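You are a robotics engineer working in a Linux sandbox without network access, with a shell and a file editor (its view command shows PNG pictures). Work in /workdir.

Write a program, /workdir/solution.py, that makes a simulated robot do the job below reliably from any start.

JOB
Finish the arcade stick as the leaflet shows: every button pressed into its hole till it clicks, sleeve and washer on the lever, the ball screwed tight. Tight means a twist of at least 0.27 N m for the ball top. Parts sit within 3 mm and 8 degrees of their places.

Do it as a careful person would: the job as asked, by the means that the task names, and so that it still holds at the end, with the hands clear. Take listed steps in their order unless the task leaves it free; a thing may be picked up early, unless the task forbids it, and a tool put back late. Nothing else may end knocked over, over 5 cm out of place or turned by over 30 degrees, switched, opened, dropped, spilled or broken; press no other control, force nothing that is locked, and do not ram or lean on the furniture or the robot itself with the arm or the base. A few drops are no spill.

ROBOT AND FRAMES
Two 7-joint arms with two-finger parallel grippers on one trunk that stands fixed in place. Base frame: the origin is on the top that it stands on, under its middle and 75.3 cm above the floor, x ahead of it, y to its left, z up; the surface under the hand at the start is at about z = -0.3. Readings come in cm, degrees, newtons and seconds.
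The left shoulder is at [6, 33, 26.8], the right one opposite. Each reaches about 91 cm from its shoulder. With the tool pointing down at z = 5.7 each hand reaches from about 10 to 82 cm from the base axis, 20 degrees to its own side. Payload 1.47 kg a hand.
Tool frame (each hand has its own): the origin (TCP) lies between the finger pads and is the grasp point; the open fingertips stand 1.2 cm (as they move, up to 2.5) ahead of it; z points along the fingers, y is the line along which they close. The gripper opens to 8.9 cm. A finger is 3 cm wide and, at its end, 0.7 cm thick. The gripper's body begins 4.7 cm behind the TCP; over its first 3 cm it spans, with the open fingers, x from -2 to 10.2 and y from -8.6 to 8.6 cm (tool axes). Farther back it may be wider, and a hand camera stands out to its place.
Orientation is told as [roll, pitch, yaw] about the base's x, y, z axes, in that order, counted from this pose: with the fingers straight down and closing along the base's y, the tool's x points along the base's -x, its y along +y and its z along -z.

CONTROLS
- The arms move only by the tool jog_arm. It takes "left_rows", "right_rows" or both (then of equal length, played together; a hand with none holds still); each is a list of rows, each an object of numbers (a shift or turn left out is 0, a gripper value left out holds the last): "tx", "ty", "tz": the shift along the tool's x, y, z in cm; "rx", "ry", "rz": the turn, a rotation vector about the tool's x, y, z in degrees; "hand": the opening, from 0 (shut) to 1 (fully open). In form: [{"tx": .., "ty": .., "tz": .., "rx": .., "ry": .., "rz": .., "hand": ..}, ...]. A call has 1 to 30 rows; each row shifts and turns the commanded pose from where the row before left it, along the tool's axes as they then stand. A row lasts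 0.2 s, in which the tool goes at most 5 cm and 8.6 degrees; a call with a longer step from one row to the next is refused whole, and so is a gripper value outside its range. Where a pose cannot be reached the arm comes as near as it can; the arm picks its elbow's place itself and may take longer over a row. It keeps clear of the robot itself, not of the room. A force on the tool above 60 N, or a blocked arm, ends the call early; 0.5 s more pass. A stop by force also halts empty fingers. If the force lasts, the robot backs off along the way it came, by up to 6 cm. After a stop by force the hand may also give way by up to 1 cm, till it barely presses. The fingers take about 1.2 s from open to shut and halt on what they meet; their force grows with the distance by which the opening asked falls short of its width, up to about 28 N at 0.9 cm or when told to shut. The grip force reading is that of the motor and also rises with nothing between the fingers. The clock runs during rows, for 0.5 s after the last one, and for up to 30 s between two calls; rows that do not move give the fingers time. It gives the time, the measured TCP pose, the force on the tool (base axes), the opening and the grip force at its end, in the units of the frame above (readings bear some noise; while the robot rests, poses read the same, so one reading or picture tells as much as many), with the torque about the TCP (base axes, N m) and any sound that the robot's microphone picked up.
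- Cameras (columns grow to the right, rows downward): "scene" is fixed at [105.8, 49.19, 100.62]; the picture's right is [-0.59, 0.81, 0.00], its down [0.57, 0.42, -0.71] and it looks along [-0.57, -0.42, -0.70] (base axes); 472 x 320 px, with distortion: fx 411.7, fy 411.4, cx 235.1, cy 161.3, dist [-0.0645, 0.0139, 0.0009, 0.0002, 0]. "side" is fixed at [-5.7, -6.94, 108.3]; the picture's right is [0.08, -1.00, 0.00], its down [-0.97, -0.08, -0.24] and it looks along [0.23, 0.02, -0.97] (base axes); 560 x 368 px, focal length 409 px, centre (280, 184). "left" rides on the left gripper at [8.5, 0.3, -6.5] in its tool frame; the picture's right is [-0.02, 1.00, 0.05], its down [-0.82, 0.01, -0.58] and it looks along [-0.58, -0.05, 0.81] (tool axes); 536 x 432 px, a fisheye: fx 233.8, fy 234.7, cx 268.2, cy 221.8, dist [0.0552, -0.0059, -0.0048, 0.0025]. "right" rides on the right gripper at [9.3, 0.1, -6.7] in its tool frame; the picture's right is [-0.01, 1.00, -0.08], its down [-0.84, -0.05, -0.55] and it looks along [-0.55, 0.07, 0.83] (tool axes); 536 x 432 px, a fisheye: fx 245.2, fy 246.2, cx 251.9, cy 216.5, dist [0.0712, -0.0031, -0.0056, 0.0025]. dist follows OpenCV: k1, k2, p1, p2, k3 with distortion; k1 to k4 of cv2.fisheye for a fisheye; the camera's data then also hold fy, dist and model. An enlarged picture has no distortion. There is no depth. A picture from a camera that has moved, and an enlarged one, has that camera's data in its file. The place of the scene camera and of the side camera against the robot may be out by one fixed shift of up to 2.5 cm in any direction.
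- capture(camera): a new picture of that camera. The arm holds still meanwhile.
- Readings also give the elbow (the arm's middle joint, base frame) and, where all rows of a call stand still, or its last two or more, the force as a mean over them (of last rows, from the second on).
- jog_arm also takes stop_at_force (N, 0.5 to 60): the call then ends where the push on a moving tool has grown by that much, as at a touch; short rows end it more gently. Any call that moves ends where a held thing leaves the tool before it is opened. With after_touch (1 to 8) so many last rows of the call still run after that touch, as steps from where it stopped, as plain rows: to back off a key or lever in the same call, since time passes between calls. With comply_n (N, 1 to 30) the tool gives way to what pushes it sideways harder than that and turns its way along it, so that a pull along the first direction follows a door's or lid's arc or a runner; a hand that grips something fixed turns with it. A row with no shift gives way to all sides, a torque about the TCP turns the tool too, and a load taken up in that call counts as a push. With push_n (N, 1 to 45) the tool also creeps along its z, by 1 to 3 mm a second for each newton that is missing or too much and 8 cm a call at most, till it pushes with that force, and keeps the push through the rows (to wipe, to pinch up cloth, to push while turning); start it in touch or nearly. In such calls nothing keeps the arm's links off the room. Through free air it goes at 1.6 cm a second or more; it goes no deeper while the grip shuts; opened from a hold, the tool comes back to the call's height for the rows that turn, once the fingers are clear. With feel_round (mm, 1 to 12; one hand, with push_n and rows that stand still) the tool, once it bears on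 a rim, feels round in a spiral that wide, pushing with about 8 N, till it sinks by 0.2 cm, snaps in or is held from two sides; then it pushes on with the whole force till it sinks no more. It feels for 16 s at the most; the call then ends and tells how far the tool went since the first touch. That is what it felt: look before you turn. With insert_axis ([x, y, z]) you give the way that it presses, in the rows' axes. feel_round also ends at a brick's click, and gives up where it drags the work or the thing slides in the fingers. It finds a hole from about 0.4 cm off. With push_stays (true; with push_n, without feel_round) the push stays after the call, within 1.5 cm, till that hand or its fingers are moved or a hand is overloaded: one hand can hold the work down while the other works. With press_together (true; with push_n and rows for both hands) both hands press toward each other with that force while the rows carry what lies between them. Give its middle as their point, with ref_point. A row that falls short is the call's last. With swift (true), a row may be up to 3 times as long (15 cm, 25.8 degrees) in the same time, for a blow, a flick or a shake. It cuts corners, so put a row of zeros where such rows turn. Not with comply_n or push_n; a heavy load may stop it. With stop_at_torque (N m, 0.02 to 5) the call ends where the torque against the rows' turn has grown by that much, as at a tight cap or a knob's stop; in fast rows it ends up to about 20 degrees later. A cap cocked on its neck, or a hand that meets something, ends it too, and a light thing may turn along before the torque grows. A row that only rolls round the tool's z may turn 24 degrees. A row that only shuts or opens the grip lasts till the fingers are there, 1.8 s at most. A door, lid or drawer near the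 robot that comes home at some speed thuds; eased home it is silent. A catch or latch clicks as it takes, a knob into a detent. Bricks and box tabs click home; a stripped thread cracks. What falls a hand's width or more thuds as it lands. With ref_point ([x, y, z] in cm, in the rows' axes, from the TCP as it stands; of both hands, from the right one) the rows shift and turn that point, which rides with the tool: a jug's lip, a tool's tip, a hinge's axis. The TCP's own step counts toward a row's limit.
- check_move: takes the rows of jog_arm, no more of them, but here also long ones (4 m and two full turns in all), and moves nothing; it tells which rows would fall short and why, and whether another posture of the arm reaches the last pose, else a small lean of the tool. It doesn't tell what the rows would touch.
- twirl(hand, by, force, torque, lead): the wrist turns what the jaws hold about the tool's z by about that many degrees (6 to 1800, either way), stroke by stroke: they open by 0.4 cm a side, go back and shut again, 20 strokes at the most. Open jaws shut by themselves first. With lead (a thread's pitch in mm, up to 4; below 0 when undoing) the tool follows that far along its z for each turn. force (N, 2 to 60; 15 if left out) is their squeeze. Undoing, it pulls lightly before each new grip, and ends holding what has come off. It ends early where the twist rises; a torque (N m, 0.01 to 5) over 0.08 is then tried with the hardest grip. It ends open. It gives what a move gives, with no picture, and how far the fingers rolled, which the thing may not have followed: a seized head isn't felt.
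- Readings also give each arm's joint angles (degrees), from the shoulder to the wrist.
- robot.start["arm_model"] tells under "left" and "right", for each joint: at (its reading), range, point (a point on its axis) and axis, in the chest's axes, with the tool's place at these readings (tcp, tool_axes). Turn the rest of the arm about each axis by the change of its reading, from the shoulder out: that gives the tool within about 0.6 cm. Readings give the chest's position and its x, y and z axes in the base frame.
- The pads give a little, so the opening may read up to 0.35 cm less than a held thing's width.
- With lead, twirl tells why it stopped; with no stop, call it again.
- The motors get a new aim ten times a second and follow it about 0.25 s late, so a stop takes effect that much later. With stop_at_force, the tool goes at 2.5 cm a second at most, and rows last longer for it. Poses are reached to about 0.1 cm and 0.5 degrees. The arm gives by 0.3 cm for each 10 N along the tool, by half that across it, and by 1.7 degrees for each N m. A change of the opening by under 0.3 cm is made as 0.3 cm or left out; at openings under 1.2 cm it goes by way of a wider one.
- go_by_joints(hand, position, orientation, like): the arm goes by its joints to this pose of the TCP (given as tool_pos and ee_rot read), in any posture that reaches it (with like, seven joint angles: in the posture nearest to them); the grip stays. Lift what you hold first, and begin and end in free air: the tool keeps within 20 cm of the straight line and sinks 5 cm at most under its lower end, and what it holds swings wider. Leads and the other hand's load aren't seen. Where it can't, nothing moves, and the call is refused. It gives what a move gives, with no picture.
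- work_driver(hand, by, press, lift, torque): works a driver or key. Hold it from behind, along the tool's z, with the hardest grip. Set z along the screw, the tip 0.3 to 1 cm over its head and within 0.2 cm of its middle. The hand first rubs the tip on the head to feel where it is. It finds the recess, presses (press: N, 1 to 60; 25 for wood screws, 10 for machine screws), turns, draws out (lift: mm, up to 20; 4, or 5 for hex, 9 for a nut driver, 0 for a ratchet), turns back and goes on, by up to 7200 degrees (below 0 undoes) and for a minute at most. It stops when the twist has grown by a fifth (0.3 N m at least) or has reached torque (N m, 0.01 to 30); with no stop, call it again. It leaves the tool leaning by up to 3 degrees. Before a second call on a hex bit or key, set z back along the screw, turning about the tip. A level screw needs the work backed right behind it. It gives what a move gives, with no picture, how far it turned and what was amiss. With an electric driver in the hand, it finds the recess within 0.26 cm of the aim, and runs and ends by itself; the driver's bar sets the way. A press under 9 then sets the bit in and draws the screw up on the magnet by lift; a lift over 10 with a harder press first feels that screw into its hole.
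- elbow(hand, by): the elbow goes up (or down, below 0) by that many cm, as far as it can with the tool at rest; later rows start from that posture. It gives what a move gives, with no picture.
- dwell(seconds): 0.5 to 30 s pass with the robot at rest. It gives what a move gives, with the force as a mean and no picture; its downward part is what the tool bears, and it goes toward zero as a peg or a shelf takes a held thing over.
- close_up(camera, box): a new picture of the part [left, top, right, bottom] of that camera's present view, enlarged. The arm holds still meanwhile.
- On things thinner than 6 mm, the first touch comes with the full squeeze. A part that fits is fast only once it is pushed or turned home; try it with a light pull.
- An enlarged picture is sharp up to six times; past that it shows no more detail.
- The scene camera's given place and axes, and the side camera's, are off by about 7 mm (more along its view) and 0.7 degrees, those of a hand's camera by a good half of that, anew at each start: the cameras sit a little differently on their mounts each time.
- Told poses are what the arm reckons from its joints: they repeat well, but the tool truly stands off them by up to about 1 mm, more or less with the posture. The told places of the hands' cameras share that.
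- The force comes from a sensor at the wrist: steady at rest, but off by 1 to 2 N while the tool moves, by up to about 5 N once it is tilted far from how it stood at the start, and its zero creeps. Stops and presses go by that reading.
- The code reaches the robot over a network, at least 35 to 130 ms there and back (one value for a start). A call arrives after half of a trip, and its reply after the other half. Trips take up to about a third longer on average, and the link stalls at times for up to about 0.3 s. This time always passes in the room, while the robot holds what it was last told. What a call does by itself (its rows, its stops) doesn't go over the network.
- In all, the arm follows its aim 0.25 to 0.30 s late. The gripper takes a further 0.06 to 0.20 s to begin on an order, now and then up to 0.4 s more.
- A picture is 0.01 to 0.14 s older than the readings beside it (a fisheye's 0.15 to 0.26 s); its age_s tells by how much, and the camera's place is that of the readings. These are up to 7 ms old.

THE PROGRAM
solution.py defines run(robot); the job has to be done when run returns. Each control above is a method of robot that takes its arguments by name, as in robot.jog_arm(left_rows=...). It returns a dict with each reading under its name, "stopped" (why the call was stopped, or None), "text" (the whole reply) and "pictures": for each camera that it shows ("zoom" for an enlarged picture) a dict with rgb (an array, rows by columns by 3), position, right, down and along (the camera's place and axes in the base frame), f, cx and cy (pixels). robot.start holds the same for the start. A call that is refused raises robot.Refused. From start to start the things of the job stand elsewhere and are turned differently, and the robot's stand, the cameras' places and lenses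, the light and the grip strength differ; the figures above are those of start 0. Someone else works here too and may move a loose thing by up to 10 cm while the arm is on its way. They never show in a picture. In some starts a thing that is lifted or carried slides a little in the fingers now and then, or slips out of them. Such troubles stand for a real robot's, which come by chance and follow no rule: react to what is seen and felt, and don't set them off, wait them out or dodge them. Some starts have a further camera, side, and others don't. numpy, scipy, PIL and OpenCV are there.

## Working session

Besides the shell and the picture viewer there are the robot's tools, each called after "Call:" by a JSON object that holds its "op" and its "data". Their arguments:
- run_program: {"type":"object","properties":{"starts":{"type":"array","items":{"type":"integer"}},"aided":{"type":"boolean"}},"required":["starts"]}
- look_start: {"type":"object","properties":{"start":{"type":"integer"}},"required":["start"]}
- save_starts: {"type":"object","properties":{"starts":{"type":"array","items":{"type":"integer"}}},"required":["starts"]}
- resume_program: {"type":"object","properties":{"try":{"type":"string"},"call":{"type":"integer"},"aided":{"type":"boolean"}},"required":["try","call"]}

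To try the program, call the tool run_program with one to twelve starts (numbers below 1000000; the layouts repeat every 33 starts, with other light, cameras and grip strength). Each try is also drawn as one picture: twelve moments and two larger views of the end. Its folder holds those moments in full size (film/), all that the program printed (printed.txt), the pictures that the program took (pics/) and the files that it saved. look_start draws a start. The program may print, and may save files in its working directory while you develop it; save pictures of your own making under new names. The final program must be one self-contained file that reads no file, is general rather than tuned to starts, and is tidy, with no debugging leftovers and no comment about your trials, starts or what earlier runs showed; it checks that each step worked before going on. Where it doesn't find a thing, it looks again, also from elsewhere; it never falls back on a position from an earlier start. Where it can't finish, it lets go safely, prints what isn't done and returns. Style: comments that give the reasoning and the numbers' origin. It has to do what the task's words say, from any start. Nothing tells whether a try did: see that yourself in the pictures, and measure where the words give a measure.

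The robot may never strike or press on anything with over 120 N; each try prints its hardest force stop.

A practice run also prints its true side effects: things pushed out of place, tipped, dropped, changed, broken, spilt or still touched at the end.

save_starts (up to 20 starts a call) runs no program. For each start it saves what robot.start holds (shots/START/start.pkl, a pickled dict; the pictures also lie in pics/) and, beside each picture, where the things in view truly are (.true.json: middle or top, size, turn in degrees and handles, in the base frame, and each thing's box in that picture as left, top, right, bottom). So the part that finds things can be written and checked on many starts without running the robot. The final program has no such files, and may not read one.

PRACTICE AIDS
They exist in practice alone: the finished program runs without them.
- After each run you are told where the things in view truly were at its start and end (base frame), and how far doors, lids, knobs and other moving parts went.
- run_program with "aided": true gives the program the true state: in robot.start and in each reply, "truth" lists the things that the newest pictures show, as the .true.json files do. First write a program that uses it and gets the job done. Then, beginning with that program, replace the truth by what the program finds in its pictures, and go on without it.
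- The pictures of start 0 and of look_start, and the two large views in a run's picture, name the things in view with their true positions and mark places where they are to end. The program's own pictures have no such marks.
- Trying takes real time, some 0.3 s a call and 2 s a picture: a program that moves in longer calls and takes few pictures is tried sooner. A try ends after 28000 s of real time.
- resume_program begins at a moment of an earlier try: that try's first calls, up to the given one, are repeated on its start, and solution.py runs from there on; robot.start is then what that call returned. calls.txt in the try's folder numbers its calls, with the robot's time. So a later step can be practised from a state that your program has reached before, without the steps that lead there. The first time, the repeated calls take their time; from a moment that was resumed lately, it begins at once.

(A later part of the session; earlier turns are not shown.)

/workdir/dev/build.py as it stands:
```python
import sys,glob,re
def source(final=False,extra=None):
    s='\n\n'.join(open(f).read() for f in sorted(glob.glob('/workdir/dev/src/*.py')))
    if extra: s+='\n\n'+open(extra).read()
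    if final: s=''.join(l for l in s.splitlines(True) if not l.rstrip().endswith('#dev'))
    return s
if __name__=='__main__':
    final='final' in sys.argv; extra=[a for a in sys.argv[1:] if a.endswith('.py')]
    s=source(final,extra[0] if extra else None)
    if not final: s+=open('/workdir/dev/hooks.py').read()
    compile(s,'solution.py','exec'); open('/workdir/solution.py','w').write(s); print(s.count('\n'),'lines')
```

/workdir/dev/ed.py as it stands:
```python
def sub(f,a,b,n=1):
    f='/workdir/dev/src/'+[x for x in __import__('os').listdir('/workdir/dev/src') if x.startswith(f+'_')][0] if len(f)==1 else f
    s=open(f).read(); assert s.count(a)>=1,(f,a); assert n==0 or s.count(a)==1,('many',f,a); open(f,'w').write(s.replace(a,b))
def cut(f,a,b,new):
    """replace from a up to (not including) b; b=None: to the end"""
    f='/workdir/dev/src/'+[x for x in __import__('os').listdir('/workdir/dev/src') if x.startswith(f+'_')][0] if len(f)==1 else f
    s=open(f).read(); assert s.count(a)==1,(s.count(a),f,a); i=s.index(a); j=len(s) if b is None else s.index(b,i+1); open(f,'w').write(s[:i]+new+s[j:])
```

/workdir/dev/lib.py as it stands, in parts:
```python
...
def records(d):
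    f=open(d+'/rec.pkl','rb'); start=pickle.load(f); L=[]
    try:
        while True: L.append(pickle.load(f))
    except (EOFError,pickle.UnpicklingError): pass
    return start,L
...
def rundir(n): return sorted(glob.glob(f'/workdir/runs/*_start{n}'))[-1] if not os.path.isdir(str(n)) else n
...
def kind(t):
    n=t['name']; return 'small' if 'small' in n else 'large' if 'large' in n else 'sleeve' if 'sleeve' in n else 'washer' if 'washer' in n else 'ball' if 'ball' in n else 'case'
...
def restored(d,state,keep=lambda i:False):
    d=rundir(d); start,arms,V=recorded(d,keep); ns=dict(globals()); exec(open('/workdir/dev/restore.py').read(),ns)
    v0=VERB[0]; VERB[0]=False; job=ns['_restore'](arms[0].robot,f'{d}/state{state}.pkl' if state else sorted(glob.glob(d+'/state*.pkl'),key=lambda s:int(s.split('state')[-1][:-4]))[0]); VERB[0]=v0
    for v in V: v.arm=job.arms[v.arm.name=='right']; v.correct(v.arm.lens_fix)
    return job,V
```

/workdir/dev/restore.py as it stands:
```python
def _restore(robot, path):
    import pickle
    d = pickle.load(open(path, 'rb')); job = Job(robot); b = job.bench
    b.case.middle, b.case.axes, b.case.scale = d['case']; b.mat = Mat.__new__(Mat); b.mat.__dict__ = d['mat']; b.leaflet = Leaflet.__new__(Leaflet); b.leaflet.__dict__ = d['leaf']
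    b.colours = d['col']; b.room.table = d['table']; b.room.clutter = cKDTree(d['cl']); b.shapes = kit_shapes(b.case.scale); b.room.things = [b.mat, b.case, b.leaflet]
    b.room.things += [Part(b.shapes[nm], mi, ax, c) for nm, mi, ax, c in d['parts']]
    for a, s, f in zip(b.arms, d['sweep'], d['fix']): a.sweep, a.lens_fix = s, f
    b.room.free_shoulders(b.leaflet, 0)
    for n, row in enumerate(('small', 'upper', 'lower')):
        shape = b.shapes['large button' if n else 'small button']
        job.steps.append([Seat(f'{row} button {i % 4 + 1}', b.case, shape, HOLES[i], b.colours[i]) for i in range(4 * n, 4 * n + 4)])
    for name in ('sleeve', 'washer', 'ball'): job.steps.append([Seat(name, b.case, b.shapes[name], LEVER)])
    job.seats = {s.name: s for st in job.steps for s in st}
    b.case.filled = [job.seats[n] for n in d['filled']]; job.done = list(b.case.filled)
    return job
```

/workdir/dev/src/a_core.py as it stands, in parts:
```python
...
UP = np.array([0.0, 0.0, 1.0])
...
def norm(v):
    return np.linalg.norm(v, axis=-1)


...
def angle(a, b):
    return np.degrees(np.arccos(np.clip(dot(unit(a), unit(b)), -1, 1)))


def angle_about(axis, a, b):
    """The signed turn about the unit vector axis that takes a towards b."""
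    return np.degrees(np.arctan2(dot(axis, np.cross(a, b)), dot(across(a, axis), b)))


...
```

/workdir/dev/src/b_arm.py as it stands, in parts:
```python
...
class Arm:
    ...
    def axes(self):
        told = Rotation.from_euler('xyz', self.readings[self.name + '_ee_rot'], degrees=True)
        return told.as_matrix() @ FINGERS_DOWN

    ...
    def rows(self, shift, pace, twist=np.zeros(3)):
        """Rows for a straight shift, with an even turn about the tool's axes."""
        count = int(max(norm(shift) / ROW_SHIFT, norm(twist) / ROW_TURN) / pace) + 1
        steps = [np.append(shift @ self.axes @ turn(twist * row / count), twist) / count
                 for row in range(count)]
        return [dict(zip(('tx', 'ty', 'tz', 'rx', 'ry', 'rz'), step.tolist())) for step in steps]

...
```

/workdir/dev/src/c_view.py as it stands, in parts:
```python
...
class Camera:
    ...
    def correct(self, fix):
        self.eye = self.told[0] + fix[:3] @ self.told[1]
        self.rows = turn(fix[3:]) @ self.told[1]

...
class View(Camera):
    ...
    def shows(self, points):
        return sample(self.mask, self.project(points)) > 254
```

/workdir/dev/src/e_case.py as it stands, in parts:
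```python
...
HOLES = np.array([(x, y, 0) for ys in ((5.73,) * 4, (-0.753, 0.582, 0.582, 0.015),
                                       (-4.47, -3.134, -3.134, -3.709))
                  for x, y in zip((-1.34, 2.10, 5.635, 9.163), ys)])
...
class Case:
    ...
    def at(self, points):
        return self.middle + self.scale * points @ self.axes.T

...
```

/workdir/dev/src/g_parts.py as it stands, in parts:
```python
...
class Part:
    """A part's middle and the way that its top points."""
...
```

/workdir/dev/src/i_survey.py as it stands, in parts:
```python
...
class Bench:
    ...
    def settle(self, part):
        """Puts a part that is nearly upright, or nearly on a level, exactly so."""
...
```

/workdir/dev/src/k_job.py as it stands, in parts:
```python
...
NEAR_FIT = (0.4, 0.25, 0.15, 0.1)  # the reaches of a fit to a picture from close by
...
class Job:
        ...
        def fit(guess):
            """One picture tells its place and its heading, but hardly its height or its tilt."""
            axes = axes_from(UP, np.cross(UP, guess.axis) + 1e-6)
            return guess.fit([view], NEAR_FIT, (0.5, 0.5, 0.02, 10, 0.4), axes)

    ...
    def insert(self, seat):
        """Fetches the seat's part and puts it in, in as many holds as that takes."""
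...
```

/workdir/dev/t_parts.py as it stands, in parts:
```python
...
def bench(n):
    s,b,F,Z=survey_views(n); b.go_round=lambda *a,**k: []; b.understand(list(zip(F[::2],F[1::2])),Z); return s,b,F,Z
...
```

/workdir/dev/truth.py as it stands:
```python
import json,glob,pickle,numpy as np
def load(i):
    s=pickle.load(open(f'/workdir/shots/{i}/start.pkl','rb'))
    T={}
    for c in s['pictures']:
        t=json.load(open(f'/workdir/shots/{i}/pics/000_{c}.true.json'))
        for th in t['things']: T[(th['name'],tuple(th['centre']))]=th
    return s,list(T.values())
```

```bash
cd /workdir/dev; export OMP_NUM_THREADS=1; for d in ../runs/02[24]*; do echo ${d: -8} $(grep -h ' calibrated' $d/log.txt | awk '{print $4}') $(grep -h 'recalibrated' $d/log.txt | cut -d' ' -f3,4,8-); done; sed -n 60,118p src/e_case.py
```

```text
start123 0.96 0.17 0.91 98.42 [0.12, -0.25, 0.08, 0.71, 0.12, -0.25] [0.17, -0.17, -0.02, 0.05, -0.02, -0.13]
_start47 0.97 0.01 0.97 98.16 [0.02, -0.24, 0.23, -0.19, 0.19, -0.09] [-0.3, -0.18, 0.03, 0.16, 0.48, -0.06]
_start49 0.93 -0.12 0.91 97.65 [0.26, 0.13, 0.38, 0.24, -0.14, -0.02] [-0.68, -0.23, 1.53, -0.0, -0.13, 0.56]
_start53 0.96 -0.05 0.94 99.51 [-0.48, 0.24, -0.28, 0.24, -0.42, 0.14] [-0.37, -0.25, 0.25, 0.14, -0.07, -0.25]
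_start66 0.92 0.06 0.9 102.69 [-0.02, -0.29, -0.03, -0.08, 0.13, -0.07] [-0.1, 0.51, 0.41, -0.26, 0.27, 0.41]
_start91 0.95 0.02 0.93 101.22 [0.12, -0.03, -0.16, -0.01, -0.35, -0.01] [-0.47, 0.16, 0.62, -0.29, -0.36, 0.21]
start156 0.88 -0.05 0.86 98.26 [0.6, -0.08, 0.12, -0.35, 0.09, 0.18] [-0.04, 0.49, -0.71, 0.37, 0.04, 0.16]
_start35 0.83 -0.02 0.82 97.49 [-0.18, -0.01, -0.02, -0.51, -0.05, -0.35] [0.68, -0.71, 0.72, 0.1, -0.03, -0.52]
_start37 0.8 -0.24 0.72 100.71 [0.29, 0.1, 0.61, -0.13, -0.12, 0.21] [0.15, -0.3, 0.96, 0.19, -0.41, 0.2]
_start40 0.94 -0.02 0.93 98.64 [0.12, -0.25, 1.04, -0.21, 0.32, -0.03] [0.26, -0.13, 0.76, 0.28, 0.03, 0.25]
_start43 0.95 -0.04 0.93 104.28 [-0.04, 0.31, 0.55, 0.34, -0.06, -0.07] [-0.4, -0.66, 0.48, -0.1, 0.08, 0.22]
_start59 0.91 -0.04 0.88 99.05 [0.32, -0.05, -0.51, 0.31, -0.03, -0.05] [-0.01, 0.1, 0.17, -0.12, -0.12, -0.37]
_start60 0.92 -0.11 0.89 101.17 [-0.09, -0.37, 0.87, 0.0, 0.22, -0.11] [-0.3, -0.04, 0.13, -0.05, -0.31, -0.13]
_start80 0.88 -0.07 0.84 98.23 [-0.08, -0.41, -0.13, 0.06, -0.39, -0.28] [-0.06, 0.24, 0.65, 0.05, 0.05, -0.27]
_start94 0.96 -0.01 0.94 100.16 [0.49, 0.0, 0.34, 0.06, 0.06, -0.07] [-0.07, 0.36, 0.04, -0.06, -0.03, -0.23]
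        """Looks for the panel, turned any way, round a place; True if it was found."""
        points, tangents, brighter = panel_outline(self.covered)
        turns = turn(np.arange(0, 360, 3.0)[:, None] * UP)
        plane = grid(np.append(near[:2], self.middle[2]), np.eye(3), half, 0.3)
        score, best, place = match(
            views, plane, [(self.scale * points @ t.T, tangents @ t.T, brighter) for t in turns])
        _log('case search', score, place, best * 3)  #dev
        if score > 0.28:  # the panel scores about 0.5, other things under 0.2
            self.middle, self.axes = place, turns[best]
        return score > 0.28

    def outline_from(self, eye):
        points, tangents, brighter = panel_outline(self.covered)
        rim = np.any(np.abs(points[:, :2]) > CASE_HALF - 0.01, axis=1)
        covered = np.any(norm(points[:, None] - HOLES[self.covered]) < 2.2, axis=1)
        points, tangents = self.at(points), tangents @ self.axes.T
        # The near rim has the case's equally dark wall behind it.
        clear = ~covered & ~(rim & (dot(np.cross(tangents, UP), eye - points) > -1))
        pieces = [(points[clear], tangents[clear], brighter[clear])]
        for part in self.fitted:
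            spokes, tangents, brighter = part.shape.outline_from(eye - part.middle, UP)
            above = np.flatnonzero((part.middle + spokes)[:, 2] > self.middle[2] - 0.005)[::3]
            pieces.append((part.middle + spokes[above], tangents[above], brighter[above]))
        return join(pieces)

    def refit(self, views):
        """Follows the case where it has slid a little."""
        return self.fit(views, (0.7, 0.4, 0.25, 0.15, 0.1), (0.5, 0.5, 0.02, 2, 1e-6))

    def fit(self, views, reaches, doubts, cameras=()):
        """Fits shift, yaw and scale to the views, and with them the given arms' camera mounts.

        Returns the share of the outline that lies on edges.
        """
        drift = np.concatenate([np.zeros(5)] + [arm.lens_fix for arm in cameras])
        # The mounts are told to about 0.4 cm and 0.4 degrees.
        doubts = np.append(doubts, np.full(6 * len(cameras), 0.4))
        for reach in reaches:
            equations = []
            for view in views:
                view.correct(view.arm.lens_fix)
                points, tangents, brighter = self.outline_from(view.eye)
                normals, offsets, weights = find_edges(view, points, tangents, reach, brighter)
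                spokes = points - self.middle
                mount = np.hstack([-normals @ view.rows.T,
                                   np.radians(np.cross(points - view.eye, normals)) @ view.rows.T])
                rows = np.column_stack([normals, np.radians(np.cross(spokes, normals)[:, 2]),
                                        dot(spokes, normals),
                                        *[mount * (arm is view.arm) for arm in cameras]])
                sharp = min(view.detail(self.middle) / 15, 1) ** 2
                equations.append((rows, offsets, weights * sharp, view.shows(points) * sharp))
            rows, offsets, weights, most = join(equations)
            step = solve(rows, offsets, weights, reach / 3, doubts, drift)
            drift += step
            self.middle, self.axes = self.middle + step[:3], turn(step[3] * UP) @ self.axes
            self.scale *= 1 + step[4]
            for arm, fix in zip(cameras, drift[5:].reshape(-1, 6)):
                arm.lens_fix = fix.copy()
        return np.sum(weights * (np.abs(offsets - rows @ step) < 0.06)) / max(most.sum(), 25)
```

```bash
cd /workdir/dev; export OMP_NUM_THREADS=1; cat > t1.py <<'E'
from lib import *
for n in sys.argv[1:]:
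    job,V=restored(n,0,lambda i:i<200); c=job.case
    V=[v for v in V if v.bend is None and ('tour' in v.where or 'touch_panel' in v.where) and v.shows(c.at(HOLES)).mean()>.5]
    t=[t for v in V for t in v.truth if kind(t)=='case'][0]; print(n,c.middle,c.scale,t['centre'],t['size'],t['foot_top_z'])
    E=[]
    for v in V:
        k=copy.copy(c); s0=k.fit([v],(.1,),(1e-6,)*5); s=k.fit([v],(.3,.15,.1),(1,1,1,2,1e-6))
        if len(sys.argv)<3: print(v.call,v.arm.name[0],'%.2f %.2f'%(s0,s),k.middle-c.middle,'%.2f'%angle_about(UP,c.axes[:,0],k.axes[:,0]),'dist %.0f grain %.1f'%(norm(v.eye-c.middle),v.grain),'%.0f'%angle(c.middle-v.eye,v.arm.eye_axes[2]@v.tool[1].T), '%.0f'%angle(v.rows[2],v.arm.eye_axes[2]@v.tool[1].T))
    print('all',c.fit(V,(.3,.15,.1,.1,.1),(1,1,1e-4,2,.02),job.arms),c.middle,c.scale,*[a.lens_fix for a in job.arms])
    print('free z',c.fit(V,(.3,.15,.1,.1,.1),(1,1,1,2,.02),job.arms),c.middle,c.scale,*[a.lens_fix for a in job.arms])
E
python3 t1.py 37; python3 t1.py 35 49 80
```

```text
37 [46.03 -5.43  4.66] 1.0071459380338847 [46.2, -5.3, 4.0] [24.6, 16.9, 7.7] [0.2, 7.9]
22 l 0.83 0.97 [-0.01 -0.04 -0.05] 0.03 dist 47 grain 1.4 11 0
29 l 0.94 0.98 [-0.04 -0.02 -0.02] -0.04 dist 45 grain 1.4 3 0
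36 l 0.93 0.95 [-0.01  0.01  0.03] 0.04 dist 48 grain 1.4 23 0
42 l 0.95 0.99 [-0.01  0.05  0.08] 0.10 dist 51 grain 1.2 27 0
43 l 0.98 0.98 [-0.04  0.09  0.13] -0.02 dist 51 grain 1.3 27 0
50 l 0.94 0.99 [0.03 0.06 0.11] 0.06 dist 54 grain 1.3 23 0
55 l 0.91 0.95 [-0.    0.01  0.09] 0.01 dist 51 grain 1.3 23 0
62 l 0.94 0.99 [0.05 0.06 0.11] 0.04 dist 54 grain 1.5 36 0
65 l 0.80 0.99 [0.11 0.08 0.12] -0.00 dist 53 grain 1.4 33 0
73 l 0.91 0.97 [ 0.04 -0.02  0.03] -0.03 dist 46 grain 1.4 13 0
77 l 0.99 0.99 [ 0.09 -0.01  0.17] -0.07 dist 49 grain 1.3 21 0
88 r 0.67 0.97 [ 0.12  0.11 -0.25] 0.02 dist 47 grain 1.1 23 0
96 r 0.60 0.99 [ 0.11  0.11 -0.23] -0.06 dist 44 grain 1.1 15 0
103 r 0.27 0.98 [ 0.07  0.3  -0.02] -0.11 dist 50 grain 0.9 25 0
111 r 0.22 0.99 [ 0.04  0.33 -0.2 ] -0.13 dist 49 grain 0.8 17 0
117 r 0.25 0.99 [-0.12  0.05 -0.27] 0.03 dist 51 grain 1.0 28 0
129 r 0.96 0.99 [-0.07  0.1  -0.16] -0.06 dist 51 grain 1.1 18 1
139 r 0.82 0.99 [-0.09  0.09 -0.16] -0.03 dist 47 grain 0.9 4 1
144 r 0.75 1.00 [-0.09  0.1  -0.14] -0.02 dist 49 grain 0.9 10 0
163 r 0.33 0.96 [ 0.25 -0.04 -0.25] -0.02 dist 17 grain 1.1 21 0
166 r 0.36 0.99 [-0.1   0.1  -0.25] -0.13 dist 18 grain 0.9 17 1
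177 l 0.40 0.98 [ 0.08 -0.06 -0.03] 0.00 dist 15 grain 1.2 13 0
all 0.7255452454306061 [46.03 -5.43  4.66] 1.0071582979535179 [ 0.24  0.14  0.62 -0.18 -0.17  0.2 ] [ 0.1  -0.33  0.98  0.22 -0.47  0.18]
free z 0.732704999837723 [46.03 -5.38  4.92] 1.0087815003073273 [ 0.26  0.18  0.35 -0.12 -0.14  0.2 ] [ 0.31  0.07  0.5  -0.1  -0.16  0.18]
35 [53.79  0.52  4.55] 0.9749104648767267 [53.7, 0.4, 4.0] [23.7, 16.3, 7.4] [0.3, 7.7]
all 0.8207266526475699 [53.8   0.52  4.55] 0.9750834381437409 [-0.18 -0.01 -0.02 -0.51 -0.05 -0.34] [ 0.7  -0.71  0.71  0.09 -0.01 -0.46]
free z 0.8219848297228666 [53.8   0.52  4.53] 0.974920602976033 [-0.18 -0.02 -0.   -0.51 -0.05 -0.34] [ 0.69 -0.73  0.74  0.11 -0.02 -0.46]
49 [ 33.15 -15.59   4.8 ] 0.9764900926676182 [33.2, -15.6, 4.2] [23.8, 16.4, 7.4] [0.5, 8.0]
all 0.9040859244132812 [ 33.16 -15.59   4.8 ] 0.9764123250133778 [ 0.24  0.14  0.4   0.23 -0.16 -0.02] [-0.67 -0.23  1.53 -0.01 -0.13  0.56]
free z 0.9191091315143947 [ 33.15 -15.59   4.88] 0.9768996021315943 [ 0.25  0.18  0.28  0.23 -0.15 -0.  ] [-0.69 -0.18  1.45 -0.05 -0.15  0.57]
80 [ 41.89 -20.31   4.37] 0.9822998489656799 [41.9, -20.3, 3.8] [23.9, 16.5, 7.5] [0.0, 7.5]
all 0.8555335072125754 [ 41.89 -20.32   4.37] 0.9822230941873422 [-0.08 -0.41 -0.12  0.06 -0.39 -0.26] [-0.16  0.44  0.66 -0.19 -0.06 -0.28]
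free z 0.8559673760638277 [ 41.9  -20.32   4.35] 0.9821144232471565 [-0.08 -0.42 -0.1   0.07 -0.39 -0.26] [-0.15  0.43  0.68 -0.18 -0.05 -0.28]
```

```bash
cd /workdir/dev; export OMP_NUM_THREADS=1; cat > /tmp/e.py <<'E'
import sys; sys.path.insert(0,'/workdir/dev')
from ed import *
sub('e',"""        # The mounts are told to about 0.4 cm and 0.4 degrees.
        doubts = np.append(doubts, np.full(6 * len(cameras), 0.4))
""","""        # The mounts are told to about 0.4 cm, twice that along the view, and 0.4 degrees.
        doubts = [*doubts, *(0.4, 0.4, 0.8, 0.4, 0.4, 0.4) * len(cameras)]
""")
E
python3 /tmp/e.py; cat > t1.py <<'E'
from lib import *
for n in sys.argv[1:]:
    start,L=records(rundir(n)); K={i+1 for i,l in enumerate(L) if i<200 or 'check_part' in l[4]}; del L
    job,A=restored(n,0,lambda i:i in K); c=job.case
    F=[v for v in A if v.bend is None and 'tour' in v.where and v.shows(c.at(HOLES)).mean()>.5]; N=[v for v in A if 'touch_panel' in v.where]
    for w in(1,4,12):
        s=c.fit(F+w*N,(.6,.3,.15,.1),(1,1,1e-4,2,.02),job.arms); E=[]
        for v in A:
            if 'check_part' not in v.where: continue
            v.correct(v.arm.lens_fix); t=min([t for t in v.truth if kind(t)!='case'],key=lambda t:norm(np.array(t['centre'])-v.tool[0]))
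            if t['tilt']>2 or kind(t) not in('small','large'): continue
            p=Part(job.bench.shapes[kind(t)+' button'],np.array(t['centre'])); job.bench.settle(p); p.fit([v],NEAR_FIT,(.5,.5,.02,1,1)); E.append([*(p.middle-t['centre'])@v.tool[1],p.score])
        E=np.array(E); print(n,w,'%.2f'%s,len(E),'rms',np.sqrt((E**2).mean(axis=0)),'max',np.abs(E).max(axis=0)[:2],*[a.lens_fix for a in job.arms])
E
python3 t1.py 37 35 49 80 66 156
```

```text
37 1 0.72 12 rms [0.09 0.11 0.04 0.93] max [0.15 0.18] [ 0.29  0.1   0.61 -0.13 -0.12  0.21] [ 0.15 -0.3   0.96  0.18 -0.41  0.2 ]
37 4 0.77 12 rms [0.08 0.08 0.06 0.92] max [0.12 0.14] [ 0.22  0.13  0.61 -0.17 -0.19  0.29] [-0.06 -0.23  0.71  0.01 -0.62  0.2 ]
37 12 0.83 12 rms [0.08 0.08 0.06 0.92] max [0.12 0.14] [ 0.22  0.14  0.6  -0.17 -0.18  0.29] [-0.05 -0.23  0.72  0.01 -0.59  0.24]
35 1 0.82 11 rms [0.09 0.1  0.06 0.87] max [0.19 0.23] [-0.18 -0.01 -0.02 -0.52 -0.05 -0.34] [ 0.68 -0.71  0.72  0.1  -0.03 -0.51]
35 4 0.82 11 rms [0.09 0.1  0.06 0.89] max [0.18 0.22] [-0.18 -0.01  0.   -0.52 -0.05 -0.35] [ 0.62 -0.7   0.77  0.11 -0.07 -0.65]
35 12 0.85 11 rms [0.09 0.1  0.06 0.89] max [0.16 0.22] [-0.18 -0.01  0.01 -0.52 -0.06 -0.36] [ 0.61 -0.66  0.79  0.08 -0.06 -0.72]
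49 1 0.91 12 rms [0.06 0.05 0.03 0.86] max [0.14 0.12] [ 0.26  0.13  0.38  0.24 -0.14 -0.02] [-0.68 -0.23  1.53 -0.   -0.13  0.56]
49 4 0.93 12 rms [0.05 0.05 0.02 0.86] max [0.13 0.12] [ 0.28  0.12  0.36  0.27 -0.13  0.  ] [-0.66 -0.23  1.49  0.   -0.1   0.55]
49 12 0.95 12 rms [0.05 0.04 0.02 0.85] max [0.13 0.12] [ 0.27  0.11  0.34  0.28 -0.13  0.03] [-0.65 -0.23  1.48 -0.   -0.09  0.53]
80 1 0.84 15 rms [0.09 0.06 0.07 0.89] max [0.17 0.12] [-0.08 -0.41 -0.13  0.06 -0.39 -0.28] [-0.06  0.24  0.65  0.06  0.05 -0.27]
80 4 0.83 15 rms [0.11 0.09 0.06 0.9 ] max [0.24 0.16] [-0.07 -0.41 -0.12  0.05 -0.37 -0.26] [-0.22  0.36  0.7  -0.1  -0.14 -0.31]
80 12 0.83 15 rms [0.1  0.09 0.07 0.91] max [0.22 0.16] [-0.06 -0.4  -0.11  0.05 -0.37 -0.26] [-0.24  0.34  0.75 -0.09 -0.18 -0.34]
66 1 0.90 12 rms [0.06 0.04 0.02 0.85] max [0.1  0.09] [-0.02 -0.29 -0.03 -0.08  0.13 -0.07] [-0.1   0.51  0.41 -0.26  0.28  0.41]
66 4 0.91 12 rms [0.05 0.04 0.02 0.85] max [0.08 0.09] [-0.01 -0.26 -0.01 -0.11  0.13 -0.07] [-0.1   0.49  0.4  -0.24  0.27  0.4 ]
66 12 0.93 12 rms [0.05 0.04 0.02 0.85] max [0.07 0.08] [-0.01 -0.26 -0.   -0.12  0.13 -0.06] [-0.11  0.48  0.4  -0.24  0.28  0.36]
156 1 0.86 12 rms [0.12 0.11 0.02 0.9 ] max [0.19 0.21] [ 0.61 -0.08  0.12 -0.34  0.1   0.19] [-0.07  0.44 -0.72  0.43  0.01  0.13]
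156 4 0.84 12 rms [0.13 0.11 0.02 0.91] max [0.2  0.22] [ 0.62 -0.1   0.11 -0.32  0.12  0.17] [-0.02  0.5  -0.65  0.34  0.06  0.16]
156 12 0.84 12 rms [0.12 0.11 0.01 0.91] max [0.2  0.22] [ 0.62 -0.09  0.12 -0.34  0.13  0.11] [-0.03  0.47 -0.61  0.34  0.04  0.27]
```

```bash
cd /workdir/dev; wc -l src/*.py; cat src/a_core.py src/b_arm.py
```

```text
    86 src/a_core.py
   268 src/b_arm.py
    84 src/c_view.py
   109 src/d_edges.py
   118 src/e_case.py
   110 src/f_bench.py
   299 src/g_parts.py
   188 src/h_room.py
   324 src/i_survey.py
   163 src/j_plan.py
   480 src/k_job.py
  2229 total
"""Finishes the arcade stick: twelve buttons, the sleeve, the washer and the ball top.

Both hands first look at the bench from above.  The case's holes calibrate the hand cameras, the
leaflet's view "from above" tells which colour goes where, and the parts are found by their
outlines.  Each part is then fetched, measured in the fingers, fitted and checked, in the order of
the leaflet's steps.

Lengths are in cm, angles in degrees, forces in N, all in the base frame unless a name says
otherwise.  A pose is a position and a matrix whose columns are the axes.
"""
import collections
import contextlib
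import copy
import functools
import itertools
import re

import cv2
import numpy as np
from scipy import ndimage
from scipy.optimize import linear_sum_assignment
from scipy.signal import fftconvolve
from scipy.sparse.csgraph import dijkstra
from scipy.spatial import cKDTree
from scipy.spatial.transform import Rotation

# ------------------------------------------------------------------------------------ geometry

UP = np.array([0.0, 0.0, 1.0])
FINGERS_DOWN = np.diag([-1.0, 1.0, -1.0])  # the tool's axes at roll = pitch = yaw = 0


def norm(v):
    return np.linalg.norm(v, axis=-1)


def dot(a, b):
    return np.sum(a * b, axis=-1)


def unit(v):
    return v / (norm(v)[..., None] + 1e-12)


def across(v, axis):
    """The part of v that is square to the unit vector axis."""
    return v - dot(v, axis)[..., None] * axis


def angle(a, b):
    return np.degrees(np.arccos(np.clip(dot(unit(a), unit(b)), -1, 1)))


def angle_about(axis, a, b):
    """The signed turn about the unit vector axis that takes a towards b."""
    return np.degrees(np.arctan2(dot(axis, np.cross(a, b)), dot(across(a, axis), b)))


def heading(degrees):
    a = np.radians(degrees)
    return np.stack([np.cos(a), np.sin(a), np.zeros_like(a)], axis=-1)


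def turn(rotation_vector):
    flat = Rotation.from_rotvec(np.reshape(rotation_vector, (-1, 3)), degrees=True)
    return flat.as_matrix().reshape(np.shape(rotation_vector) + (3,))


def turn_vector(matrix):
    return Rotation.from_matrix(matrix).as_rotvec(degrees=True)


def axes_from(z, y):
    """Axes with the given z, and with y as near to the given one as that allows."""
    z = unit(z)
    y = unit(across(y, z))
    return np.stack(np.broadcast_arrays(np.cross(y, z), y, z), axis=-1)


def axes_along(z):
    """Some axes with the given z."""
    return axes_from(z, np.eye(3)[np.argmin(np.abs(z), axis=-1)])


def rotate(axes, v):
    return np.einsum('...ij,...j->...i', axes, v)
# ------------------------------------------------------------------------------------ the arms

FULL_OPENING = 8.9
ROW_SHIFT, ROW_TURN = 4.5, 8.0  # a little under the 5 cm and 8.6 degrees that a row may take
REST = [{'tz': 0.0}] * 2        # the arm lags by 0.3 s; two idle rows let it settle fully

# The right arm as balls (link, x, y, z, radius), from the shoulder with all joints at zero,
# measured on pictures of the robot.  The left arm is its mirror image.
ARM_BALLS = np.array([
    (0, 0, 0, -26, 6.6), (0, 0, 0, -21, 5.8), (0, 0, 0, -16, 5.6), (1, 0, 0, -11, 5.4),
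    (1, 0, 0, -6, 5.4), (1, 0, 1, -1, 5.4), (1, 0, 5, 0, 5), (2, 0, 8, 0, 5), (2, 0, 7, 5.5, 5.8),
    (2, 0, 5.5, 9, 5.8), (2, 0, 3, 13, 5.7), (2, 0, 0, 18, 5), (3, 1, 0, 23, 5), (3, 5, 0, 29, 5),
    (4, 5, -8, 29, 5), (4, 2, -7, 35, 5), (4, -1.5, -3, 41, 4.6), (4, -2.5, 0, 46, 4.4),
    (5, -2.5, -3, 51, 4.4), (5, -2.5, -7, 57, 4), (5, -2.5, -7, 63.5, 4.6), (6, -2.5, 0, 63.5, 4.8),
    (6, -6, 0, 63.5, 4), (6, -10.1, 0, 64, 4.6), (6, -10.1, 0, 69, 4.2)])
HOUSING, ROOT = 7, slice(8, 11)  # the balls of the shoulder's housing and of the upper arm's root


def fingertip(opening):
    """How far the fingertips stand ahead of the TCP: they swing back as they open."""
    return np.interp(opening, [3.1, 4.9, 6.7, FULL_OPENING], [2.45, 2.28, 1.94, 1.2])


def finger_balls(opening):
    """The pads (3.2 wide, 4 long, 0.6 thick) and the ribs behind them, as balls in tool axes."""
    y, tip = opening / 2, fingertip(opening)
    one = [(x, y + 0.3, tip - back, 0.33)
           for x in (-1.25, -0.42, 0.42, 1.25) for back in (0.33, 1.2, 2.3, 3.6)]
    one += [(0, y + 0.65, tip - back, 0.8) for back in (1.5, 2.6, 3.8)]
    return np.vstack([one, np.array(one) * (1, -1, 1, 1)])


FINGERS = len(finger_balls(0))


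class Trouble(Exception):
    """A step did not work out; the message says what was seen or felt."""


class Arm:
    """One arm: its readings, its shape and kinematics, and its plain moves."""

    def __init__(self, robot, name, readings):
        self.robot, self.name, self.readings = robot, name, readings
        self.side = 1 if name == 'left' else -1
        self.lens_fix = np.zeros(6)  # the camera's true shift and turn against its told place
        self.hold = None  # the part in the fingers, posed in the tool's frame
        self.rest = None  # where that part is to be put down if it can't be fitted, if planned

        model = robot.start['arm_model'][name]
        chest_axes, chest = np.array(readings['chest axes']), np.array(readings['chest position'])
        self.limits = np.array(model['range'])
        self.points = np.array(model['point']) @ chest_axes + chest
        self.shafts = unit(np.array(model['axis']) @ chest_axes)
        # Turn the told model back to all joints at zero, where the arm points straight up.
        turns, shifts = self.links(-np.array(model['at']))
        self.points = rotate(turns[:7], self.points) + shifts[:7]
        self.shafts = rotate(turns[:7], self.shafts)
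        self.zero_tcp = turns[7] @ (model['tcp'] @ chest_axes + chest) + shifts[7]
        self.zero_axes = turns[7] @ (model['tool_axes'] @ chest_axes).T
        self.shoulder = self.points[0]
        # Joint 1 swings the shoulder's housing about, and the leaflet may stand within its sweep.
        # So it keeps to this range, which is widened once the leaflet has been seen.
        self.sweep = self.joints[[0, 0]]
        self.swivels = [0]  # the elbow's places that are worth trying; see inverse

        self.optics = robot.capture(camera=name)['pictures'][name]
        self.eye = (self.optics['position'] - self.position) @ self.axes
        self.eye_axes = np.array([self.optics[k] for k in ('right', 'down', 'along')]) @ self.axes
        # The free view runs from the picture's top to the fingertips; gaze is its middle.
        top = turn(53 * self.optics['cy'] / self.optics['fy'] * self.eye_axes[0]) @ self.eye_axes[2]
        self.gaze = unit(top + unit(fingertip(FULL_OPENING) * UP + (1.6, 0, 0) - self.eye))

    @property
    def position(self):
        return np.array(self.readings[self.name + '_tool_pos'])

    @property
    def axes(self):
        told = Rotation.from_euler('xyz', self.readings[self.name + '_ee_rot'], degrees=True)
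        return told.as_matrix() @ FINGERS_DOWN

    @property
    def joints(self):
        return np.array(self.readings[self.name + '_joint angles'])

    @property
    def opening(self):
        return self.readings[self.name + '_grip_width']

    @property
    def force(self):
        return np.array(self.readings[self.name + '_wrist_force'])

    @property
    def load(self):
        """The part in the fingers, posed in the base frame."""
        return self.hold.out_of(self.position, self.axes)

    @property
    def parked(self):
        """The posture that is folded up high and to its own side, out of the other arm's way."""
        first = np.clip(-65, *self.sweep)
        return np.array([first, -20, -65 - first, 55, 0, 130, 0])

    def links(self, joints):
        """The turn and shift of links 0 to 7 for one posture or for an array of them."""
        turns = [np.broadcast_to(np.eye(3), joints.shape[:-1] + (3, 3))]
        shifts = [np.zeros(joints.shape[:-1] + (3,))]
        for i, (point, shaft) in enumerate(zip(self.points, self.shafts)):
            own = turn(joints[..., i, None] * shaft)
            shifts.append(shifts[-1] + rotate(turns[-1], point - own @ point))
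            turns.append(turns[-1] @ own)
        return np.stack(turns, axis=-3), np.stack(shifts, axis=-2)

    def forward(self, joints):
        turns, shifts = self.links(joints)
        last = turns[..., 7, :, :]
        return last @ self.zero_tcp + shifts[..., 7, :], last @ self.zero_axes

    def inverse(self, position, axes, swivel=0):
        """Elbow-up postures for tool poses, and how far they are from any limit.

        Joint 1 points at the wrist, or swivel degrees inwards of it, as far as its sweep allows;
        joint 3 makes up the rest.  The slack is in degrees, and below zero where a pose is out of
        reach.  The last joint's axis passes beside the wrist, on the side that the forearm points
        to, so the wrist's place and the forearm's direction are found from each other in turn.
        """
        def swung(radians, start, towards):
            return np.cos(radians)[..., None] * start + np.sin(radians)[..., None] * towards

        position, z = np.broadcast_arrays(position, axes[..., 2])
        upper, fore, hand = np.diff([*self.points[[0, 3, 5]], self.zero_tcp], axis=0)
        a, b, signs = norm(upper), norm(fore), np.sign(self.shafts.sum(axis=1))
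        aside = unit(across(position - self.shoulder, z))
        for _ in range(25):
            wrist = position - self.shoulder - hand[2] * z + hand[0] * aside
            span = np.clip(norm(wrist), abs(a - b) + 0.1, a + b - 0.1)
            at_shoulder = np.arccos((a * a + span * span - b * b) / (2 * a * span))
            at_wrist = np.arccos((b * b + span * span - a * a) / (2 * b * span))
            off_axis = at_shoulder + np.arctan2(upper[0], upper[2])  # of the wrist, from joint 3
            bend = off_axis + at_wrist - np.arctan2(fore[0], fore[2])
            first = signs[0] * angle_about(UP, heading(0), wrist) + swivel
            first = signs[0] * np.clip(first, *self.sweep)
            out, left = heading(first), heading(first + 90)
            third = np.arcsin(np.clip(dot(wrist, left) / (span * np.sin(off_axis)), -1, 1))
            lift = (np.arctan2(dot(wrist, out), wrist[..., 2])
                    - np.arctan2(np.sin(off_axis) * np.cos(third), np.cos(off_axis)))
            along, ahead = swung(lift, UP, out), swung(third, swung(lift, out, -UP), left)
            forearm = swung(bend, along, ahead)
            aside = unit(aside + unit(across(forearm, z)))
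        hinge = unit(np.cross(forearm, z))
        joints = signs * np.stack([
            first, *np.degrees([lift, third, bend]),
            angle_about(forearm, np.cross(along, ahead), hinge), angle(forearm, z),
            angle_about(z, hinge, axes @ self.zero_axes[1])], axis=-1)
        slack = np.minimum(joints - self.limits[:, 0], self.limits[:, 1] - joints).min(axis=-1)
        # A stretched elbow or wrist is singular, so these count as limits too.
        slack = np.min([slack, np.degrees(at_shoulder + at_wrist) - 12, angle(forearm, z) - 12,
                        80 - np.abs(joints[..., 2])], axis=0)
        reached = norm(self.forward(joints)[0] - position) < 0.3
        return joints, np.where(reached, slack, -1.0)

    def hand_balls(self, opening):
        """The fingers, their knuckles, the body and the camera, as balls in tool axes."""
        out = np.interp(opening, [0, 3.6, FULL_OPENING], [3.9, 5.6, 7.4])
        back = np.interp(opening, [0, 3.6, FULL_OPENING], [-4.3, -4.9, -6.8])
        root = np.array([0, opening / 2 + 1.0, fingertip(opening) - 4.9, 1.3])
        knuckle, hinge = np.array([0, out, back, 1.4]), np.array([0, 3.6, -9, 1.5])
        one = np.vstack([np.linspace(root, knuckle, 4), np.linspace(knuckle, hinge, 3)[1:],
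                         (root + (0, 1.3, -6, 1.5)) / 2,
                         (0.4, 2.8, -7.2, 2.8), (0, 2, -11, 3.7), (0, 1.5, -14, 3.9)])
        camera = np.append(self.eye - 1.3 * self.eye_axes[2], 2.1)
        middle = [(0.4, 0, -7, 2.7), (0, 0, -17, 5.2), (-4.2, 0, -9.5, 2), (-4.2, 0, -11, 2),
                  (4.5, 0, -11.3, 1.4), (6.6, 0, -10, 1.4), camera]
        return np.vstack([finger_balls(opening), one, one * (1, -1, 1, 1), middle])

    def arm_balls(self, joints):
        """The middles of ARM_BALLS in these postures."""
        turns, shifts = self.links(joints)
        link = ARM_BALLS[:, 0].astype(int)
        at_zero = self.shoulder + ARM_BALLS[:, 1:4] * (1, -self.side, 1)
        return rotate(turns[..., link, :, :], at_zero) + shifts[..., link, :]

    def balls(self, parked=False):
        """The whole arm and hand, as they stand now or when parked."""
        hand, joints = self.hand_balls(self.opening), self.parked if parked else self.joints
        position, axes = self.forward(joints) if parked else (self.position, self.axes)
        return np.vstack([np.c_[self.arm_balls(joints), ARM_BALLS[:, 4]],
                          np.c_[position + hand[:, :3] @ axes.T, hand[:, 3]]])

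    def call(self, control, **arguments):
        """Works a control; gives the reason why it stopped, if it did."""
        reply = getattr(self.robot, control)(**arguments)
        self.readings.update(reply)
        self.readings['clicks'] += bool(re.search('heard:.*(snap|click)', reply['text']))
        return reply['stopped']

    def jog(self, rows, **options):
        """Plays rows, 30 to a call; True if they were stopped.  Unasked for, that is trouble."""
        for first in range(0, len(rows), 30):
            stop = self.call('jog_arm', **{self.name + '_rows': rows[first:first + 30]}, **options)
            if stop and not options:
                raise Trouble(f'the {self.name} arm stopped: {stop}')
            if stop:
                return True
        return False

    def rows(self, shift, pace, twist=np.zeros(3)):
        """Rows for a straight shift, with an even turn about the tool's axes."""
        count = int(max(norm(shift) / ROW_SHIFT, norm(twist) / ROW_TURN) / pace) + 1
        steps = [np.append(shift @ self.axes @ turn(twist * row / count), twist) / count
                 for row in range(count)]
        return [dict(zip(('tx', 'ty', 'tz', 'rx', 'ry', 'rz'), step.tolist())) for step in steps]

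    def glide(self, position, axes=None, pace=1.0, within=0.3):
        """Moves straight through free air.  Rows are relative, so what is left over is made up."""
        axes = self.axes if axes is None else axes
        for _ in range(3):
            self.jog(self.rows(position - self.position, pace, turn_vector(self.axes.T @ axes)) + REST)
            miss = norm(self.position - position)
            if miss > 3 or (miss < within and norm(turn_vector(axes.T @ self.axes)) < 1):
                break
        if miss > within:
            raise Trouble(f'the {self.name} hand fell {miss:.1f} cm short of its aim')

    def swing(self, joints, splits=3):
        """Goes by the joints to a posture."""
        position, axes = self.forward(joints)
        told = Rotation.from_matrix(axes @ FINGERS_DOWN).as_euler('xyz', degrees=True)
        try:
            stop = self.call('go_by_joints', hand=self.name, position=position.tolist(),
                             orientation=told.tolist(), like=joints.tolist())
            if stop:
                raise Trouble(f'the {self.name} arm stopped: {stop}')
        except self.robot.Refused:  # the way bends too far from a straight line; a half bends less
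            for posture in ((self.joints + joints) / 2, joints):
                if splits:
                    self.swing(posture, splits - 1)
                else:
                    self.glide(*self.forward(posture))

    def feel(self, shift, force, row=0.3):
        """Shifts slowly till the push has grown by force; True if it touched something."""
        return self.jog(self.rows(shift, row / ROW_SHIFT), stop_at_force=force)

    def push(self, forces, clicks):
        """Presses straight down ever harder, till more than so many clicks were heard; True if so.

        The arm yields in its joints, by about 0.05 cm a newton upwards and 0.012 outwards.  That
        would shove the work along, so the aim goes inwards as much, and gives way to what is left.
        """
        idle, total = self.force, np.zeros(3)
        inward = unit(across(self.shoulder - self.position, UP))
        for force in forces:
            load = self.force - idle
            shift = (force - load[2]) * (0.012 * inward - 0.05 * UP) + 0.015 * across(load, UP)
            self.jog(self.rows(shift, 0.06))
            total += shift
            _log('push', force, (self.force - idle) @ axes_from(UP, inward), total @ axes_from(UP, inward), self.position, round(norm(across(self.shoulder - self.position, UP))))  #dev
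            if self.readings['clicks'] > clicks:
                break
        self.jog(self.rows(-total, 0.15))
        return self.readings['clicks'] > clicks

    def set_opening(self, opening):
        if abs(opening - self.opening) > 0.3:  # smaller changes aren't made as asked
            self.jog([{'hand': float(np.clip(opening / FULL_OPENING, 0, 1))}])
```

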